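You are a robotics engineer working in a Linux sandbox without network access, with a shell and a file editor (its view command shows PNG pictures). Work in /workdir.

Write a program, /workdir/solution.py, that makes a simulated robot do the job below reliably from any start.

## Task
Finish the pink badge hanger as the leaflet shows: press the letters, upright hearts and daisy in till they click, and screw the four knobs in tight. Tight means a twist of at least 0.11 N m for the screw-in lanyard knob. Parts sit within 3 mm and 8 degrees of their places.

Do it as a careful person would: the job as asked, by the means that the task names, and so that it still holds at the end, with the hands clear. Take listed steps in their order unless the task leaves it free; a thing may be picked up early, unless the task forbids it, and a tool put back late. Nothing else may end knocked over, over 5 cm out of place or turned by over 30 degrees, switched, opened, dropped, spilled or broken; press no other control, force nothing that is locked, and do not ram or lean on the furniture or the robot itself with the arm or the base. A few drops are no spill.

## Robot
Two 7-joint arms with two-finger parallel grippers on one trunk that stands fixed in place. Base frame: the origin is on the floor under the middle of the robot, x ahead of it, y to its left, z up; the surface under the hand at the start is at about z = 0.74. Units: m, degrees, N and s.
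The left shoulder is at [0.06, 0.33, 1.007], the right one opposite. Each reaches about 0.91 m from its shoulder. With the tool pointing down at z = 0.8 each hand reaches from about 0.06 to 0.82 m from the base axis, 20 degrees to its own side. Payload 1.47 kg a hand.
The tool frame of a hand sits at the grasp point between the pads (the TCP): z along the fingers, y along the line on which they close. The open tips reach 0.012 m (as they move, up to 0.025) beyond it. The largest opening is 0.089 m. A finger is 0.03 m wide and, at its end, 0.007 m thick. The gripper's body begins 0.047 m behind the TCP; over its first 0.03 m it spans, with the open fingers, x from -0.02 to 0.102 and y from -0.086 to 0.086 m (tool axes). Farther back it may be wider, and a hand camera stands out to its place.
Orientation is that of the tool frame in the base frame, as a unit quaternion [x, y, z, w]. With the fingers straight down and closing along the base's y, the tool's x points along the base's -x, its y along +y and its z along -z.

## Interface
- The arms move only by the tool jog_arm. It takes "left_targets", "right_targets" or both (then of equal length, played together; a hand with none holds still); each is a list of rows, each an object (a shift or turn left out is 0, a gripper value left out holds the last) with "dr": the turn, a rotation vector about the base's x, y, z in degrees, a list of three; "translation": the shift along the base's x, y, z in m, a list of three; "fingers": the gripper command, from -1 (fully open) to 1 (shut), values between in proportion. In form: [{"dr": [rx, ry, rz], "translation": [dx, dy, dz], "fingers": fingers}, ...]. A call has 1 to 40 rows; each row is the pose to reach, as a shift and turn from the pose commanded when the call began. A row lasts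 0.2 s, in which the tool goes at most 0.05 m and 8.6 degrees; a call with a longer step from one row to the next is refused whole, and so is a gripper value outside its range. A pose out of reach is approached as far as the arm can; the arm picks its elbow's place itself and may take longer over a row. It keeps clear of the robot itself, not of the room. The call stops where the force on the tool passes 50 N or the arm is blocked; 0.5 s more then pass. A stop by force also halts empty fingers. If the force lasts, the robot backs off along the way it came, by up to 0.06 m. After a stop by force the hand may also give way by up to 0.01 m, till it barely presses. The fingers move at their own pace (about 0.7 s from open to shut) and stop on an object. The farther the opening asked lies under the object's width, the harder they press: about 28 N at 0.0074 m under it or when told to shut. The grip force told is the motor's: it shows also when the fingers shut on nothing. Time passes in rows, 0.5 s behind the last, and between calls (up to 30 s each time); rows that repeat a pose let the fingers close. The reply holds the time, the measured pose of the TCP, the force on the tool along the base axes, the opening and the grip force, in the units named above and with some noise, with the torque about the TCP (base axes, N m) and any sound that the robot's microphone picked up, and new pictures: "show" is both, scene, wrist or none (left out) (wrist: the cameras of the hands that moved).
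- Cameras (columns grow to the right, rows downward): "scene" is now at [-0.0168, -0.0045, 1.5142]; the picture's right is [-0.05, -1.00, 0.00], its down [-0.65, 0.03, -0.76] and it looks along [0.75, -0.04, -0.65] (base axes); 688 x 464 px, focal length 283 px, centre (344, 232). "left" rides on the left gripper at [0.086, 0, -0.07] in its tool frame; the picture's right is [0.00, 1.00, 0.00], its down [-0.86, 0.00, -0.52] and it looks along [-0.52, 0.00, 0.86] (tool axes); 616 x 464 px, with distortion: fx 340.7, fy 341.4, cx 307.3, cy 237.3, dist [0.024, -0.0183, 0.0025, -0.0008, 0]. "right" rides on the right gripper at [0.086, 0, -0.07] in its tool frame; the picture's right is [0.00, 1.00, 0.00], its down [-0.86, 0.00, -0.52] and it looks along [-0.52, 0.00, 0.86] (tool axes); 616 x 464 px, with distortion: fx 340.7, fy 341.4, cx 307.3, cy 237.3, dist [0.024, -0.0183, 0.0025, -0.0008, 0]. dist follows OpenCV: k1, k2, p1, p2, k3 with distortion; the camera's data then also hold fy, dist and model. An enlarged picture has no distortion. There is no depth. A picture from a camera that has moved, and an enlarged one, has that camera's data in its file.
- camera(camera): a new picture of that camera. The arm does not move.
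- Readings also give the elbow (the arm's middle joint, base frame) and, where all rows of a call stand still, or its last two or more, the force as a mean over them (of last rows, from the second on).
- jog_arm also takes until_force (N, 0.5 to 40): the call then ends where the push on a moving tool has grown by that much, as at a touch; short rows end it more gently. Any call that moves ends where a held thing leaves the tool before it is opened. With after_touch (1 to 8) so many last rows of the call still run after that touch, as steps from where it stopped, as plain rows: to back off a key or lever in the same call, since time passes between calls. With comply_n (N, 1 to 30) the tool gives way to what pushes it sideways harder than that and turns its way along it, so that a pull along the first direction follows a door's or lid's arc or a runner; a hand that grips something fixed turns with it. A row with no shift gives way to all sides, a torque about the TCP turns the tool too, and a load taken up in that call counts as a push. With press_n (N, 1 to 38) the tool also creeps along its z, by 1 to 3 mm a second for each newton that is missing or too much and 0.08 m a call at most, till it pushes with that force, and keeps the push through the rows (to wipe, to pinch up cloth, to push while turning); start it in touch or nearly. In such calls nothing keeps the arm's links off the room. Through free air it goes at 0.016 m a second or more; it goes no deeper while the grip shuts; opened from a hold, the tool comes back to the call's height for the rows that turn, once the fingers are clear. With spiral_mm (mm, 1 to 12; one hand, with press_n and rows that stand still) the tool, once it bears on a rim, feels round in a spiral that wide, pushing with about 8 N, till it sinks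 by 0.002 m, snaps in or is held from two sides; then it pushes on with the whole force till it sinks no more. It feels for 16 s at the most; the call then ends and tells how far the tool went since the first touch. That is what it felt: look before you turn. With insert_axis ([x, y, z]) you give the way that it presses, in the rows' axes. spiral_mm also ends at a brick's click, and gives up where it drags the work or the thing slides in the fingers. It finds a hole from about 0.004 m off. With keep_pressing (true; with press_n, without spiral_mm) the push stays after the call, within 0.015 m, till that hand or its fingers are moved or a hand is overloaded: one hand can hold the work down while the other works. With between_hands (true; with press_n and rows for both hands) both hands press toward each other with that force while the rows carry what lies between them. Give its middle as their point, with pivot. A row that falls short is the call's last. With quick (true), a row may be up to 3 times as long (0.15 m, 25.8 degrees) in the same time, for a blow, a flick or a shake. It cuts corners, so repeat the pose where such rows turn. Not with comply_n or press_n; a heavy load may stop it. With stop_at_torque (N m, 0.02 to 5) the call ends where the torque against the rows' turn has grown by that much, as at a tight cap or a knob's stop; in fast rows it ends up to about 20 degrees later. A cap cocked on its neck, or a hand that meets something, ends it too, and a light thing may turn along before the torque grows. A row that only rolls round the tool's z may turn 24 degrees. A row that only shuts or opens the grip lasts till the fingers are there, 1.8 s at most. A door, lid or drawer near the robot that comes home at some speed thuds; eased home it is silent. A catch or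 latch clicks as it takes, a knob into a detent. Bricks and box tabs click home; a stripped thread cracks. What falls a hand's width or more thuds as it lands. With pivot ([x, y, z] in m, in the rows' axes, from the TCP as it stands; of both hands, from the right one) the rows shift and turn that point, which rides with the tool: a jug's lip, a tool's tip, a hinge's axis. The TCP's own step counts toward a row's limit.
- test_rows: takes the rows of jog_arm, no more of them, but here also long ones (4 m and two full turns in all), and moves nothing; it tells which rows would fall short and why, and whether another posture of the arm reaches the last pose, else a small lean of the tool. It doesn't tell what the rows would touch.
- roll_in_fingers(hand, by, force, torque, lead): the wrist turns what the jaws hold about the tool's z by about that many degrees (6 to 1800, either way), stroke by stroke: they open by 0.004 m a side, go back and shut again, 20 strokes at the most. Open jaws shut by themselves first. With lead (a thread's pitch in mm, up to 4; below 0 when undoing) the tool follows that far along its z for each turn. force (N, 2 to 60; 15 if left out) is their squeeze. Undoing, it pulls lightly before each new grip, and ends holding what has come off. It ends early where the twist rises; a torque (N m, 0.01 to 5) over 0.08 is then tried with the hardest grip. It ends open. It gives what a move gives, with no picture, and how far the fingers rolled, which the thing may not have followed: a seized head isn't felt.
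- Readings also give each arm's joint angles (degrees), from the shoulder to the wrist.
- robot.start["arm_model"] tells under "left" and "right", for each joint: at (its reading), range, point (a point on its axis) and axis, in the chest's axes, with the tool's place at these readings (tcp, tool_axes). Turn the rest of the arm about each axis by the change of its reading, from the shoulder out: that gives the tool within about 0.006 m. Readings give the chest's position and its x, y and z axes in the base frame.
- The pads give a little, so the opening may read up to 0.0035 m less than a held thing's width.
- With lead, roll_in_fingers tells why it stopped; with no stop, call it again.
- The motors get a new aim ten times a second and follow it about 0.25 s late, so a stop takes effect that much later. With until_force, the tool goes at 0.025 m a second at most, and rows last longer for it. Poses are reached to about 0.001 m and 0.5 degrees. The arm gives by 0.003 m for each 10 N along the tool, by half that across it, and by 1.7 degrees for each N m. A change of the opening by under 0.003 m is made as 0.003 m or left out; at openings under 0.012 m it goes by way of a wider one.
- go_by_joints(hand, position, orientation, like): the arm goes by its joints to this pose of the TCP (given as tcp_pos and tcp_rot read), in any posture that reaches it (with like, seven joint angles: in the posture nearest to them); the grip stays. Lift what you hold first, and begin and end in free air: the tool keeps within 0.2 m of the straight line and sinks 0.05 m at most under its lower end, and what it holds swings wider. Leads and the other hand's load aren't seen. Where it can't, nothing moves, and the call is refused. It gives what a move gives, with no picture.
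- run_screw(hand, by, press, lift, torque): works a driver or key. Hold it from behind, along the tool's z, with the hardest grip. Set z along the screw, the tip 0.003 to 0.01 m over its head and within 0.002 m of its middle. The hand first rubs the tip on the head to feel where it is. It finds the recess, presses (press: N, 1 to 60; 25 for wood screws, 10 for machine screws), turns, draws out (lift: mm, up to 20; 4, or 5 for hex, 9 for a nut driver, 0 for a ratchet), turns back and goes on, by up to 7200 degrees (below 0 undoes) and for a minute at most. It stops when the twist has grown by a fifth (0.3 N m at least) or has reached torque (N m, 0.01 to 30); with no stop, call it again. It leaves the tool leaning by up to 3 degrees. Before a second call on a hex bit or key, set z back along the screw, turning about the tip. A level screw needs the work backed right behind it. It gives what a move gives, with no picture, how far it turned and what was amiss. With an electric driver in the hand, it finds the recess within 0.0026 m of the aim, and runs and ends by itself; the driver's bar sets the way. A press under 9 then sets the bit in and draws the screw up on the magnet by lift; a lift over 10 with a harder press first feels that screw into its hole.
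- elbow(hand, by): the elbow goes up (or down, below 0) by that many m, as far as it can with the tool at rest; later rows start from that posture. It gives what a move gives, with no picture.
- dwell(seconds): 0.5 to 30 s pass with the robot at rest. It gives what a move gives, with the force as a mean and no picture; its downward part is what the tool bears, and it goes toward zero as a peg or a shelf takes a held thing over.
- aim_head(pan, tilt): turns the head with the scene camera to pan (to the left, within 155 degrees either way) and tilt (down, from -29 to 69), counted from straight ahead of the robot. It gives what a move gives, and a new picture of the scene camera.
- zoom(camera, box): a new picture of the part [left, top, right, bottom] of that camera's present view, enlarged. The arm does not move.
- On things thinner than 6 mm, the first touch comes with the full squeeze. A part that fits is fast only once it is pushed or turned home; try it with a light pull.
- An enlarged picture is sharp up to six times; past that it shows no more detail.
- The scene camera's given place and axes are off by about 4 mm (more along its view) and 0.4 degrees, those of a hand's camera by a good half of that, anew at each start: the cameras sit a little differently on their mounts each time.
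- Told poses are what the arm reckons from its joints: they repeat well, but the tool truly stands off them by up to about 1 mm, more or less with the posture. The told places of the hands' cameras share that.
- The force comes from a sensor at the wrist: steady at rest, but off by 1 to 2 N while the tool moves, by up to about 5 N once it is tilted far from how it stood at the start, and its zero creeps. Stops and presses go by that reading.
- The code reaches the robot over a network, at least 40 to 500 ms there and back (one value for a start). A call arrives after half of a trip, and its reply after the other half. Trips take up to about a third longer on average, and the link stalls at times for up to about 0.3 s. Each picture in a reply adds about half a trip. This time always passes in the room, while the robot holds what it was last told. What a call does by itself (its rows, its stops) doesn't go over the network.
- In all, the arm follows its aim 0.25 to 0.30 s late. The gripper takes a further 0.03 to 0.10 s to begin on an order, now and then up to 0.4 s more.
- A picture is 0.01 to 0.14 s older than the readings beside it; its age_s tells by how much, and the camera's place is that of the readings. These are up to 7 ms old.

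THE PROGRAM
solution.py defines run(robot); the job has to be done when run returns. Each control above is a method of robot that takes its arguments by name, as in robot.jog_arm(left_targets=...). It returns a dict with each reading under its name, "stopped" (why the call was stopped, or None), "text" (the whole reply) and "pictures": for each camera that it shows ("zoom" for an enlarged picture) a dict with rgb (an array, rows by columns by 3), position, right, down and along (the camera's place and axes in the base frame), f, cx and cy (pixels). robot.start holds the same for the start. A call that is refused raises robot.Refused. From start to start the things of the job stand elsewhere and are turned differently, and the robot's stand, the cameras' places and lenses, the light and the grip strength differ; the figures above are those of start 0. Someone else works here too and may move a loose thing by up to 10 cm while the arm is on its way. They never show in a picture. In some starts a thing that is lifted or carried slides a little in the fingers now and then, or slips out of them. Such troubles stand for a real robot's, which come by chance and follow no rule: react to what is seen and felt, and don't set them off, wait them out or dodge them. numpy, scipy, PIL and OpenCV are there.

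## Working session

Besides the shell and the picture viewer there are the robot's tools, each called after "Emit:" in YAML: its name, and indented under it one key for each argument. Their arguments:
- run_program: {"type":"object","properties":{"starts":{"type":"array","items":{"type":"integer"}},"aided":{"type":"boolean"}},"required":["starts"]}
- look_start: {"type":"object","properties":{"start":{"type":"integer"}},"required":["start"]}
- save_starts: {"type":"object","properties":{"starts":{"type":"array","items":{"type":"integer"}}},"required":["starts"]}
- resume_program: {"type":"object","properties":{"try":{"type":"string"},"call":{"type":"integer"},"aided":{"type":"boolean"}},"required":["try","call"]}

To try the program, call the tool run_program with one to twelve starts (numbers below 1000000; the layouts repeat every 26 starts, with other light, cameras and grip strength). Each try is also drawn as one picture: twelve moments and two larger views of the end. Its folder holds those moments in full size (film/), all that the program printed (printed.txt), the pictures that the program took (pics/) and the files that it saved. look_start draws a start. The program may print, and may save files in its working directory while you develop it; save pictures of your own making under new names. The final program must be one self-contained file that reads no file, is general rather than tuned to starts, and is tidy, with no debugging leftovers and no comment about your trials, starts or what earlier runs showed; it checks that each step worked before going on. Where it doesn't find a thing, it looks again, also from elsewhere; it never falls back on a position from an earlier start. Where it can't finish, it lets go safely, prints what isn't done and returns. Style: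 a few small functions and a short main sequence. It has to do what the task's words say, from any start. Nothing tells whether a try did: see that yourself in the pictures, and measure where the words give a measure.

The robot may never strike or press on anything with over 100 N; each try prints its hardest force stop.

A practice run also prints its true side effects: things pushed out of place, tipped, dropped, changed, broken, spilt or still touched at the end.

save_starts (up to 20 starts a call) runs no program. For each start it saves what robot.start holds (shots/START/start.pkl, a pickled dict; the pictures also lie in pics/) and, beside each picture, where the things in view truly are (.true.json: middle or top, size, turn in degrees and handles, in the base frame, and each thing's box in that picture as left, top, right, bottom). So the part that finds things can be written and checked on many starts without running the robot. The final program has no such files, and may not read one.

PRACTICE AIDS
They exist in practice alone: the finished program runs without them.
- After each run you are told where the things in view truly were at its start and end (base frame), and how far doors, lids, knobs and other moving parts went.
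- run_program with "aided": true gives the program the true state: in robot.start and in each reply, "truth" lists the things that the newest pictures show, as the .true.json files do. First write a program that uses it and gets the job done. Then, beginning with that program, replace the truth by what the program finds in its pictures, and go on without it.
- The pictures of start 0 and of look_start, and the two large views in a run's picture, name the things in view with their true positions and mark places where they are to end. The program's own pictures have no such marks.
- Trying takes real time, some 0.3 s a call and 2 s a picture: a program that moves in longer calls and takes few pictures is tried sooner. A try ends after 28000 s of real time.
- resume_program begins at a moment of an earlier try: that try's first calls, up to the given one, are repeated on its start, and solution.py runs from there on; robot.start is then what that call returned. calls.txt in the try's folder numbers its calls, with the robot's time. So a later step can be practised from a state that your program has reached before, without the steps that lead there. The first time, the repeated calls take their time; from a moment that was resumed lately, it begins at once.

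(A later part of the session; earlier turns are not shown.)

```bash
cd /workdir && ls -la . src dev && cat build.sh
```

```text
.:
total 52
drwxr-xr-x  9 agent agent 4096 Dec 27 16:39 .
drwxr-xr-x 22 root  root  4096 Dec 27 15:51 ..
-rwxr-xr-x  1 agent agent  108 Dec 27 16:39 build.sh
drwxr-xr-x  3 agent agent 4096 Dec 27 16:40 dev
drwxr-xr-x  2 agent agent 4096 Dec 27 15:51 pics
drwxr-xr-x 19 agent agent 4096 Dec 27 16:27 runs
drwxr-xr-x 32 agent agent 4096 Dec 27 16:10 shots
-rw-r--r--  1 agent agent 3201 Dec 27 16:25 solution.py
drwxr-xr-x  2 agent agent 4096 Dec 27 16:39 src
drwxr-xr-x  3 agent agent 4096 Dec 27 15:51 start0
-rw-r--r--  1 agent agent  637 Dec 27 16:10 tab.py
drwxr-xr-x  2 agent agent 4096 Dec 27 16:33 v

dev:
total 112
drwxr-xr-x 3 agent agent  4096 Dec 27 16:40 .
drwxr-xr-x 9 agent agent  4096 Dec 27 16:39 ..
drwxr-xr-x 2 agent agent  4096 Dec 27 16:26 __pycache__
-rw-r--r-- 1 agent agent  1271 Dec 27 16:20 ba0.py
-rw-r--r-- 1 agent agent  2007 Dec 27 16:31 ba1.py
-rw-r--r-- 1 agent agent  1511 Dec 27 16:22 bot0.py
-rw-r--r-- 1 agent agent  2917 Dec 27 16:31 cal007.pickle
-rw-r--r-- 1 agent agent  1266 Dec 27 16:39 ds.py
-rw-r--r-- 1 agent agent  1133 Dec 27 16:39 ev1.py
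-rw-r--r-- 1 agent agent  6781 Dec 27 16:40 fit2.pickle
-rw-r--r-- 1 agent agent   176 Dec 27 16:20 fix_005_start0.npy
-rw-r--r-- 1 agent agent   176 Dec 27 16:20 fix_005_start7.npy
-rw-r--r-- 1 agent agent  3233 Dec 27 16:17 kin.py
-rw-r--r-- 1 agent agent   767 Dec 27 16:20 mos.py
-rw-r--r-- 1 agent agent  4039 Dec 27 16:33 outl.py
-rw-r--r-- 1 agent agent  4468 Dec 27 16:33 outl0.pickle
-rw-r--r-- 1 agent agent   232 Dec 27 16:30 show.py
-rw-r--r-- 1 agent agent 24834 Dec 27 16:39 sol.py
-rw-r--r-- 1 agent agent  1431 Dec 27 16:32 t.py
-rw-r--r-- 1 agent agent  3188 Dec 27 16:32 vis.py

src:
total 40
drwxr-xr-x 2 agent agent  4096 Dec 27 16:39 .
drwxr-xr-x 9 agent agent  4096 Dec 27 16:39 ..
-rw-r--r-- 1 agent agent  1570 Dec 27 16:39 1_head.py
-rw-r--r-- 1 agent agent  4545 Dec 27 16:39 2_outlines.py
-rw-r--r-- 1 agent agent  6517 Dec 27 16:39 3_shapes.py
-rw-r--r-- 1 agent agent 12202 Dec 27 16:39 4_vision.py
#!/bin/bash
cd /workdir; cat src/[0-9]*.py > dev/sol.py
[ "$1" = "-s" ] && cp dev/sol.py solution.py
exit 0
```

```bash
cd /workdir && cat src/1_head.py && wc src/* && cat src/3_shapes.py && cat src/4_vision.py
```

```text
"""Finishes the badge hanger: presses in the letters, hearts and daisy, then screws in the four knobs.

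Each part is found with the cameras by fitting its shape to the picture's edges. A grip is planned that lets it go
straight into its holes; where there is none, it is set down in a better pose and taken anew.
Poses are 4 x 4 matrices, lengths are in metres and angles in radians unless said otherwise.
"""
from functools import lru_cache

import cv2
import numpy as np
from numpy.linalg import inv, norm
from scipy import ndimage, sparse
from scipy.optimize import least_squares
from scipy.spatial.transform import Rotation

cv2.setNumThreads(1)
MM = 0.001
DEG = np.pi / 180
UP = np.array([0.0, 0.0, 1.0])

# The kit, in mm. The board's frame lies in the middle of the plaque's face: x to the letters' tops, y left, z up.
LETTERS = ("B", "A", "D", "G", "E", "S")
THICKNESS, PEG_LENGTH, KNOB_LENGTH = 13.6 * MM, 8.7 * MM, 44 * MM
PEG_PROFILE = [(0, -8.7), (1.9, -8.7), (3, -7.2), (3, 0)]
STUD_PROFILE = [(0, -8.5), (2, -8.5), (2.8, -7.5), (2.8, 0)]
KNOB_PROFILE = [(0, 0), (9, 0), (9, 3.3), (5.9, 8.5), (5.5, 24.5), (12.5, 29.3), (12.5, 40.5), (9, 44), (0, 44)]
PEG_OFFSET = {"B": (12, 0), "A": (0, 11.2), "D": (12, 0), "G": (20, 0), "E": (12, 0), "S": (20, 0)}
PLACES = [("B", 28.5, 140.4), ("A", 20.5, 76.45), ("D", 28.5, 39.45), ("G", 28.5, -25.5), ("E", 28.5, -64.5),
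          ("S", 28.5, -127.5), ("heart", 28.5, 172), ("heart", 28.5, -172), ("daisy", -35.5, 0),
          ("knob", -35.5, 140), ("knob", -35.5, 65), ("knob", -35.5, -65), ("knob", -35.5, -140)]
   30   266  1570 src/1_head.py
   55   522  4545 src/2_outlines.py
  149   858  6517 src/3_shapes.py
  222  1620 12202 src/4_vision.py
  456  3266 24834 total


# ---------------------------------------------------------------- poses and shapes

def unit(v):
    return v / np.maximum(norm(v, axis=-1, keepdims=True), 1e-12)


def pose(R=np.eye(3), p=np.zeros(3)):
    T = np.zeros(np.broadcast_shapes(np.shape(R)[:-2], np.shape(p)[:-1]) + (4, 4))
    T[..., :3, :3], T[..., :3, 3], T[..., 3, 3] = R, p, 1
    return T


def apply(T, points):
    return points @ np.swapaxes(T[..., :3, :3], -1, -2) + T[..., None, :3, 3]


def shifted(T, by):
    return pose(T[..., :3, :3], T[..., :3, 3] + by)


def turn(axis, angle):
    """Rotations about axis 0, 1 or 2, for an angle or an array of them."""
    i, j = (axis + 1) % 3, (axis + 2) % 3
    R = np.zeros(np.shape(angle) + (3, 3))
    R[..., axis, axis] = 1
    R[..., i, i] = R[..., j, j] = np.cos(angle)
    R[..., j, i] = np.sin(angle)
    R[..., i, j] = -R[..., j, i]
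    return R


def facing(direction):
    """A rotation whose z runs along the direction."""
    x, y, z = np.moveaxis(unit(direction), -1, 0)
    return turn(2, np.arctan2(y, x)) @ turn(1, np.arccos(z))


def rotvec(R):
    return Rotation.from_matrix(R[..., :3, :3]).as_rotvec()


def grid(*axes):
    """All combinations of the axes' values, one to a row."""
    return np.stack(np.meshgrid(*axes, indexing="ij"), -1).reshape(-1, len(axes))


def face_rings(kind):
    if kind == "daisy":
        arc = np.linspace(-73, 73, 8)[:-1] * DEG
        petal = np.c_[10.5 + 5.2 * np.cos(arc), 5.2 * np.sin(arc)] * MM
        return [np.vstack([petal @ turn(2, k * 45 * DEG)[:2, :2].T for k in range(8)])]
    return [np.array([p.split(",") for p in ring.split()], float) * 0.1 * MM for ring in OUTLINES[kind].split("|")]


def prism_edges(ring, step=1.2 * MM):
    """Rows of (point, tangent, both faces' normals, length) along the edges of an extruded ring."""
    ring = np.c_[ring, np.zeros(len(ring))]
    side = np.roll(ring, -1, 0) - ring
    tangent = unit(side)
    normal = np.cross(tangent, UP)
    arc = np.r_[0, np.cumsum(norm(side, axis=1))]
    at = np.arange(step / 2, arc[-1], step)
    i = np.searchsorted(arc, at) - 1
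    rim, up = ring[i] + tangent[i] * (at - arc[i])[:, None], np.tile(UP, (len(i), 1))
    rows = [np.c_[rim + z * UP, tangent[i], sign * up, normal[i], np.full(len(i), step)]
            for z, sign in ((0, -1), (THICKNESS, 1))]
    for z in (np.arange(8) + 0.5) * THICKNESS / 8:
        rows.append(np.c_[ring + z * UP, 0 * ring + UP, np.roll(normal, 1, 0), normal, np.full(len(ring), THICKNESS / 8)])
    return np.vstack(rows)


def lathe_edges(profile, centre, count):
    """The same for a profile of (radius, height) that is turned about z."""
    corners = np.array([(r, 0, z) for r, z in profile]) * MM
    side = np.diff(corners, axis=0)
    normal = np.cross([0, 1, 0], unit(side))
    rows = [np.r_[corners[i], 0, 1, 0, normal[i - 1], normal[i], 2 * np.pi * corners[i, 0] / count]
            for i in range(1, len(side))]
    half = turn(2, np.pi / count)
    for start, along, n in zip(corners, side, normal):
        pieces = int(np.ceil(norm(along) / (1.5 * MM))) if along[2] else 0
        rows += [np.r_[start + along * (k + 0.5) / pieces, unit(along), n @ half, half @ n, norm(along) / pieces]
                 for k in range(pieces)]
    rows = np.array(rows)
    spun = np.einsum("kij,nvj->knvi", turn(2, np.arange(count) * 2 * np.pi / count), rows[:, :12].reshape(-1, 4, 3))
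    spun[:, :, 0] += centre
    return np.c_[spun.reshape(-1, 12), np.tile(rows[:, 12], count)]


def peg_centres(kind):
    offset = np.r_[PEG_OFFSET.get(kind, (0, 0)), 0] * MM
    return np.unique([offset, -offset], axis=0)


class Shape:
    """A part's edges and solid. The origin is where its pegs leave the body; z points away from them."""
    CELL = 0.5 * MM
    MARCH = np.r_[np.arange(1, 8, 1.0), np.arange(8, 50, 3.0)] * MM

    def __init__(self, kind):
        self.kind, self.pegs = kind, peg_centres(kind)
        self.family = "letter" if kind in LETTERS else kind
        self.symmetry = {"daisy": 8, "knob": 360}.get(kind, 1)
        self.rings = [] if kind == "knob" else face_rings(kind)
        body = np.vstack([prism_edges(ring) for ring in self.rings] or [lathe_edges(KNOB_PROFILE, 0, 36)])
        profile = STUD_PROFILE if kind == "knob" else PEG_PROFILE
        edges = np.vstack([body] + [lathe_edges(profile, peg, 16) for peg in self.pegs])
        self.points, self.tangent, self.left, self.right = np.split(edges[:, :12], 4, axis=1)
        self.length, self.is_body = edges[:, 12], np.arange(len(edges)) < len(body)
        self.sharp = np.sum(self.left * self.right, 1) < np.cos(35 * DEG)
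        self.centre = (body[:, :3].min(0) + body[:, :3].max(0)) / 2
        self.corner = self.points.min(0) - 2 * MM
        self.solid = self.voxels(profile)
        self.surface = self.points[np.unique(np.round(self.points / (2.5 * MM)), axis=0, return_index=True)[1]]

    def voxels(self, peg_profile):
        x, y, z = (np.arange(a, b + 2 * MM, self.CELL) for a, b in zip(self.corner, self.points.max(0)))

        def turned(profile, centre):
            radius, height = np.array(profile).T * MM
            return np.hypot(x[:, None, None] - centre[0], y[:, None] - centre[1]) < np.interp(z, height, radius, 0, 0)

        if self.rings:
            face = np.zeros((len(x), len(y)), np.uint8)
            cv2.fillPoly(face, [np.int32((r - self.corner[:2])[:, ::-1] / self.CELL * 16) for r in self.rings], 1, 8, 4)
            solid = (face[:, :, None] > 0) & (z >= 0) & (z <= THICKNESS)
        else:
            solid = turned(KNOB_PROFILE, (0, 0))
        for peg in self.pegs:
            solid |= turned(peg_profile, peg)
        return ndimage.binary_erosion(solid)

    def holds(self, points):
        index = ((points - self.corner) / self.CELL + 0.5).astype(np.intp)
        return self.solid.ravel()[np.ravel_multi_index(np.moveaxis(index, -1, 0), self.solid.shape, mode="clip")]

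    def seen_edges(self, eye):
        """The edge points that show from the eye, and for each whether it borders on the background."""
        ray = unit(eye - self.points)
        a, b = np.einsum("ij,ij->i", self.left, ray), np.einsum("ij,ij->i", self.right, ray)
        rim = a * b < 0
        i = np.flatnonzero(rim | (self.sharp & (np.minimum(a, b) > 0.12)))
        i = i[~self.holds(self.points[i, None] + ray[i, None] * self.MARCH[:, None]).any(1)]
        return i, rim[i] & ~self.holds(self.points[i, None] - ray[i, None] * self.MARCH[::2, None]).any(1)


shape_of = lru_cache(None)(Shape)


# ---------------------------------------------------------------- pictures

# Weights of log red, green and blue that are higher on a part than on what lies round it.
TINT = {"letter": (-1.6, -0.6, 1.2), "heart": (1.0, -1.3, 0.3), "daisy": (0.6, 0.8, -1.1), "knob": (-0.3, 0.0, 1.6)}


class View:
    """A picture with its camera. The mount is the correction of the camera's told pose."""

    def __init__(self, picture, mount=np.eye(4), fingers=None):
        self.rgb, self.fingers, self.cache = picture["rgb"], fingers, {}
        axes = Rotation.from_matrix(np.c_[picture["right"], picture["down"], picture["along"]]).as_matrix()
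        self.told = pose(axes, np.asarray(picture["position"]))
        self.pose = self.told @ mount
        self.f = np.array([picture["f"], picture.get("fy", picture["f"])])
        self.c = np.array([picture["cx"], picture["cy"]]) - 0.5
        self.dist = np.array(picture.get("dist", np.zeros(5)), float)

    @property
    def eye(self):
        return self.pose[:3, 3]

    def project(self, points):
        local = (points - self.eye) @ self.pose[:3, :3]
        n = local[..., :2] / np.maximum(local[..., 2:], 1e-3)
        if self.dist.any():
            k1, k2, p1, p2 = self.dist[:4]
            r = np.minimum(np.sum(n * n, -1, keepdims=True), 2.0)
            n = n * (1 + k1 * r + k2 * r * r + 2 * (n @ [p2, p1])[..., None]) + r * [p2, p1]
        return n * self.f + self.c

    def on_level(self, pixels, z):
        """Where the pixels' rays meet the level z."""
        n = cv2.undistortPoints(((pixels - self.c) / self.f).reshape(-1, 1, 2), np.eye(3), self.dist)[:, 0]
        ray = np.c_[n, np.ones(len(n))] @ self.pose[:3, :3].T
        return self.eye + ray * ((z - self.eye[2]) / np.minimum(ray[:, 2], -1e-3))[:, None]

    def scale(self, point):
        """Pixels to the metre at that point."""
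        return self.f[0] / max((point - self.eye) @ self.pose[:3, 2], 0.02)

    def shows(self, points, border=2):
        uv = self.project(points)
        inside = np.all((uv > border) & (uv < np.array(self.rgb.shape[1::-1]) - 1 - border), -1)
        return inside if self.fingers is None else inside & ~hidden_by_fingers(points, self.eye, *self.fingers)

    def sample(self, pixels, blur):
        """Colours at the pixels (an array of rows, columns, 2), blurred by about that many pixels."""
        level = int(np.clip(np.round(np.log2(max(blur, 0.1))), 0, 3))
        if level not in self.cache:
            image = cv2.GaussianBlur(self.rgb, (0, 0), 0.8) if level == 0 else self.rgb
            for _ in range(level):
                image = cv2.pyrDown(image)
            self.cache[level] = (cv2.GaussianBlur(image, (0, 0), 0.7) if level else image).astype(np.float32)
        return cv2.remap(self.cache[level], np.float32(pixels / 2 ** level), None, cv2.INTER_LINEAR,
                         borderMode=cv2.BORDER_REPLICATE)


# ---------------------------------------------------------------- fitting shapes to pictures

PITCH, SPAN, TURNS = 1.5 * MM, 23, 48


@lru_cache(None)
def templates(kind, distance):
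    """The shape's outline from all sides: the cameras' rotations in its frame, and its normals as sparse rows."""
    shape = shape_of(kind)
    sights = np.array([turn(2, azimuth) @ turn(1, polar) for polar in np.linspace(0, np.pi, 16)
                       for azimuth in np.linspace(0, 2 * np.pi / shape.symmetry,
                                                  1 + int(29 * np.sin(polar) / shape.symmetry), endpoint=False)])
    rows = np.zeros((len(sights), 2 * SPAN + 1, 2 * SPAN + 1, 2), np.float32)
    for row, R in zip(rows, sights):
        i, outer = shape.seen_edges(shape.centre - distance * R[:, 2])
        i = i[outer & shape.is_body[i]]
        local, tangent = (shape.points[i] - shape.centre) @ R, shape.tangent[i] @ R
        normal = tangent[:, 1::-1] * [1, -1]
        normal *= np.sign(np.sum(normal * ((shape.left[i] + shape.right[i]) @ R)[:, :2], 1, keepdims=True))
        cell = np.round(local[:, :2] * distance / (distance + local[:, 2:]) / PITCH).astype(int).clip(-SPAN, SPAN)
        np.add.at(row, tuple(cell.T + SPAN), normal * shape.length[i, None] / MM)
    lengths = norm(rows, axis=-1).sum((1, 2))
    return sights, sparse.csr_matrix(rows.reshape(len(rows), -1)), lengths


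def rough_poses(kinds, view, point, reach, keep):
    """The best few (kind, pose) from matching outlines all round the point."""
    shifts, distance = int(reach / PITCH), norm(point - view.eye)
    steps = np.arange(-SPAN - shifts - 1, SPAN + shifts + 2) * PITCH
    plane = np.c_[grid(steps, steps), np.zeros(len(steps) ** 2)].reshape(len(steps), len(steps), 3)
    frames = facing(point - view.eye) @ turn(2, np.arange(TURNS) * 2 * np.pi / TURNS)
    sets = [templates(kind, 0.2 if distance < 0.45 else 1.0) for kind in kinds]
    sights, lengths = np.vstack([s[0] for s in sets]), np.concatenate([s[2] for s in sets])
    matrix = sparse.vstack([s[1] for s in sets]).tocsr()
    owner = np.repeat(kinds, [len(s[0]) for s in sets])
    score, where = np.zeros((2, TURNS, len(sights)))
    for k, frame in enumerate(frames):
        colour = view.sample(view.project(point + plane @ frame.T), 0.8 * MM * view.scale(point))
        slope = -np.stack(np.gradient(np.log(colour + 10) @ np.float32(TINT[shape_of(kinds[0]).family])), -1)[1:-1, 1:-1]
        slope /= norm(slope, axis=-1, keepdims=True) + np.float32(0.07)
        windows = np.lib.stride_tricks.sliding_window_view(slope, (2 * shifts + 1,) * 2, (0, 1))
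        match = matrix @ windows.reshape(matrix.shape[1], -1)
        score[k], where[k] = match.max(1) - 0.3 * lengths, match.argmax(1)
    found = []
    for k, j in zip(*np.unravel_index(np.argsort(-score, axis=None)[:60 * keep], score.shape)):
        shape, R = shape_of(str(owner[j])), frames[k] @ sights[j].T
        if all(kind != shape.kind or turn_between(shape, T, R) > 22 * DEG for kind, T in found):
            offset = (np.array(divmod(where[k, j], 2 * shifts + 1)) - shifts) * PITCH
            found.append((shape.kind, pose(R, point + frames[k][:, :2] @ offset - R @ shape.centre)))
            if len(found) == keep:
                break
    return found


def turn_between(shape, A, B):
    """The angle between two orientations of the shape, its symmetry left aside."""
    M = A[:3, :3].T @ B[:3, :3]
    step = 2 * np.pi / shape.symmetry
    twist = (np.arctan2(M[1, 0] - M[0, 1], M[0, 0] + M[1, 1]) + step / 2) % step - step / 2
    return np.hypot(np.arccos(np.clip(M[2, 2], -1, 1)), twist)


class Edges:
    """The edges of a shape that show in a view."""

    def __init__(self, shape, T, view):
        i, outer = shape.seen_edges(T[:3, :3].T @ (view.eye - T[:3, 3]))
        inside = view.shows(apply(T, shape.points[i]))
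        self.shape, self.view, self.i = shape, view, i[inside]
        self.outer, self.body = outer[inside], shape.is_body[self.i]

    def measure(self, T, reach):
        """Looks across each edge for a step in colour. Sets how far off it is (m) and how clear (0 to 1)."""
        shape, view, i, R = self.shape, self.view, self.i, T[:3, :3]
        self.points = apply(T, shape.points[i])
        across = np.cross(unit(self.points - view.eye), shape.tangent[i] @ R.T)
        self.length = shape.length[i] * norm(across, axis=1) / MM
        outward = np.sign(np.sum(across * ((shape.left[i] + shape.right[i]) @ R.T), 1, keepdims=True))
        self.across = unit(across) * outward
        scale = view.scale(T[:3, 3])
        step = max(reach / 6, 0.5 / scale)
        uv, out = view.project(self.points), view.project(self.points + self.across * step)
        normal, at = out - uv, np.arange(-8, 9)
        line = uv[:, None] + normal[:, None] * at[:, None]
        aside = 2 * normal[:, None, ::-1] * [1, -1]
        one, other = np.split(view.sample(np.vstack([line + aside, line - aside]), step * scale), 2)
        colour = (one + other) / 2
        level = colour.mean(1, keepdims=True) + 15
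        slope = (colour[:, 2:] - colour[:, :-2]) / level
        size = norm(slope, axis=-1)
        wrong_way = (slope @ np.float32(TINT[shape.family]) > 0) & (self.outer & self.body)[:, None]
        clear = np.maximum(size - 0.5 * norm((one - other)[:, 1:-1] / level, axis=-1), 0)
        clear = clear / (clear + 0.1) * np.where(wrong_way, 0.6, 1)
        peak = (size[:, 1:-1] >= size[:, 2:]) & (size[:, 1:-1] >= size[:, :-2])
        merit = peak * clear[:, 1:-1] * np.exp(-0.5 * (at[2:-2] / 4.5) ** 2)
        n, k = np.arange(len(i)), merit.argmax(1) + 1
        a, b, c = size[n, k - 1], size[n, k], size[n, k + 1]
        self.offset = (k - 7 + np.clip(0.5 * (a - c) / np.minimum(a - 2 * b + c, -1e-6), -1, 1)) * step
        self.clear = clear[n, k] * peak[n, k - 1]
        self.noise = 1.3 * step
        return self


def refine(shape, T, views, reaches, stiffness=(0.02, 0.5)):
    """Moves the pose till the shape's edges lie on those in the views. Gives it and its information matrix."""
    damping = np.diag(np.repeat(1 / np.array(stiffness) ** 2, 3))
    information, moved = damping, np.zeros(6)
    for reach in reaches:
        centre = apply(T, shape.centre[None])[0]
        edges = [e.measure(T, reach * MM) for e in (Edges(shape, T, view) for view in views) if len(e.i) > 8]
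        if not edges:
            break
        J = np.vstack([np.c_[e.across, np.cross(e.points - centre, e.across)] for e in edges])
        offset = np.concatenate([e.offset for e in edges])
        noise = np.concatenate([np.full(len(e.i), e.noise) for e in edges])
        trust = np.concatenate([e.clear ** 2 * e.length * np.where(e.outer, 1, 0.6) for e in edges]) / (3 * noise) ** 2
        step = np.zeros(6)
        for width in (4, 2, 1.2, 1):
            weight = trust / (1 + ((offset - J @ step) / (width * noise)) ** 2) ** 2
            information = (J.T * weight) @ J + damping
            step = np.linalg.solve(information, J.T @ (weight * offset) - damping @ moved)
        moved += step
        R = Rotation.from_rotvec(step[3:]).as_matrix() @ T[:3, :3]
        T = pose(R, centre + step[:3] - R @ shape.centre)
    return T, information


def evidence(shape, T, views, reach=0.6):
    """How well the views bear the pose out: a merit to compare poses by, and the least share of outline matched."""
    merit, shares = 0.0, []
    for view in views:
        e = Edges(shape, T, view)
        if len(e.i) <= 8:
            return -np.inf, 0.0
        e.measure(T, reach * MM)
        hit = np.minimum(e.clear / 0.6, 1) * np.exp(-0.5 * (e.offset / (1.5 * e.noise)) ** 2)
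        outline = e.outer & e.body
        merit += np.sum(e.length * (hit - np.where(outline, 0.45, 0.25)) * np.where(e.body, 1, 2))
        shares.append(np.sum((e.length * hit)[outline]) / max(np.sum(e.length[outline]), 25))
    return merit, min(shares)


def recognise(kinds, views, point, reach=12 * MM, keep=14):
    """The (merit, share matched, kind, pose) that explain the views round the point, the best first."""
    found = [guess for view in views for guess in rough_poses(kinds, view, point, reach, keep // len(views))]
    found = [(kind, refine(shape_of(kind), T, views, (4, 3, 2, 1.3))[0]) for kind, T in found]
    found.sort(key=lambda f: -evidence(shape_of(f[0]), f[1], views, 1.3)[0])
    found = found[:4] + [(kind, twin) for kind, T in found[:1] for twin in look_alikes(shape_of(kind), T, views[0])]
    found = [(kind, refine(shape_of(kind), T, views, (3, 2, 1.3, 0.8, 0.6))[0]) for kind, T in found]
    return sorted(((*evidence(shape_of(kind), T, views), kind, T) for kind, T in found), key=lambda f: -f[0])


def look_alikes(shape, T, view):
    """Poses with nearly the same outline: tilted the other way, turned over or turned half round."""
    if shape.kind == "knob":
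        turns = [np.eye(3)]
    else:
        turns = [np.eye(3), turn(0, np.pi), turn(1, np.pi), turn(2, np.pi)]
    centre = apply(T, shape.centre[None])[0]
    sight = unit(centre - view.eye)
    mirrored = (np.eye(3) - 2 * np.outer(sight, sight)) @ T[:3, :3] @ np.diag([1, -1, 1] if shape.kind == "knob" else [1, 1, -1])
    return [pose(R @ M, centre - R @ M @ shape.centre) for R in (T[:3, :3], mirrored) for M in turns][1:]
```

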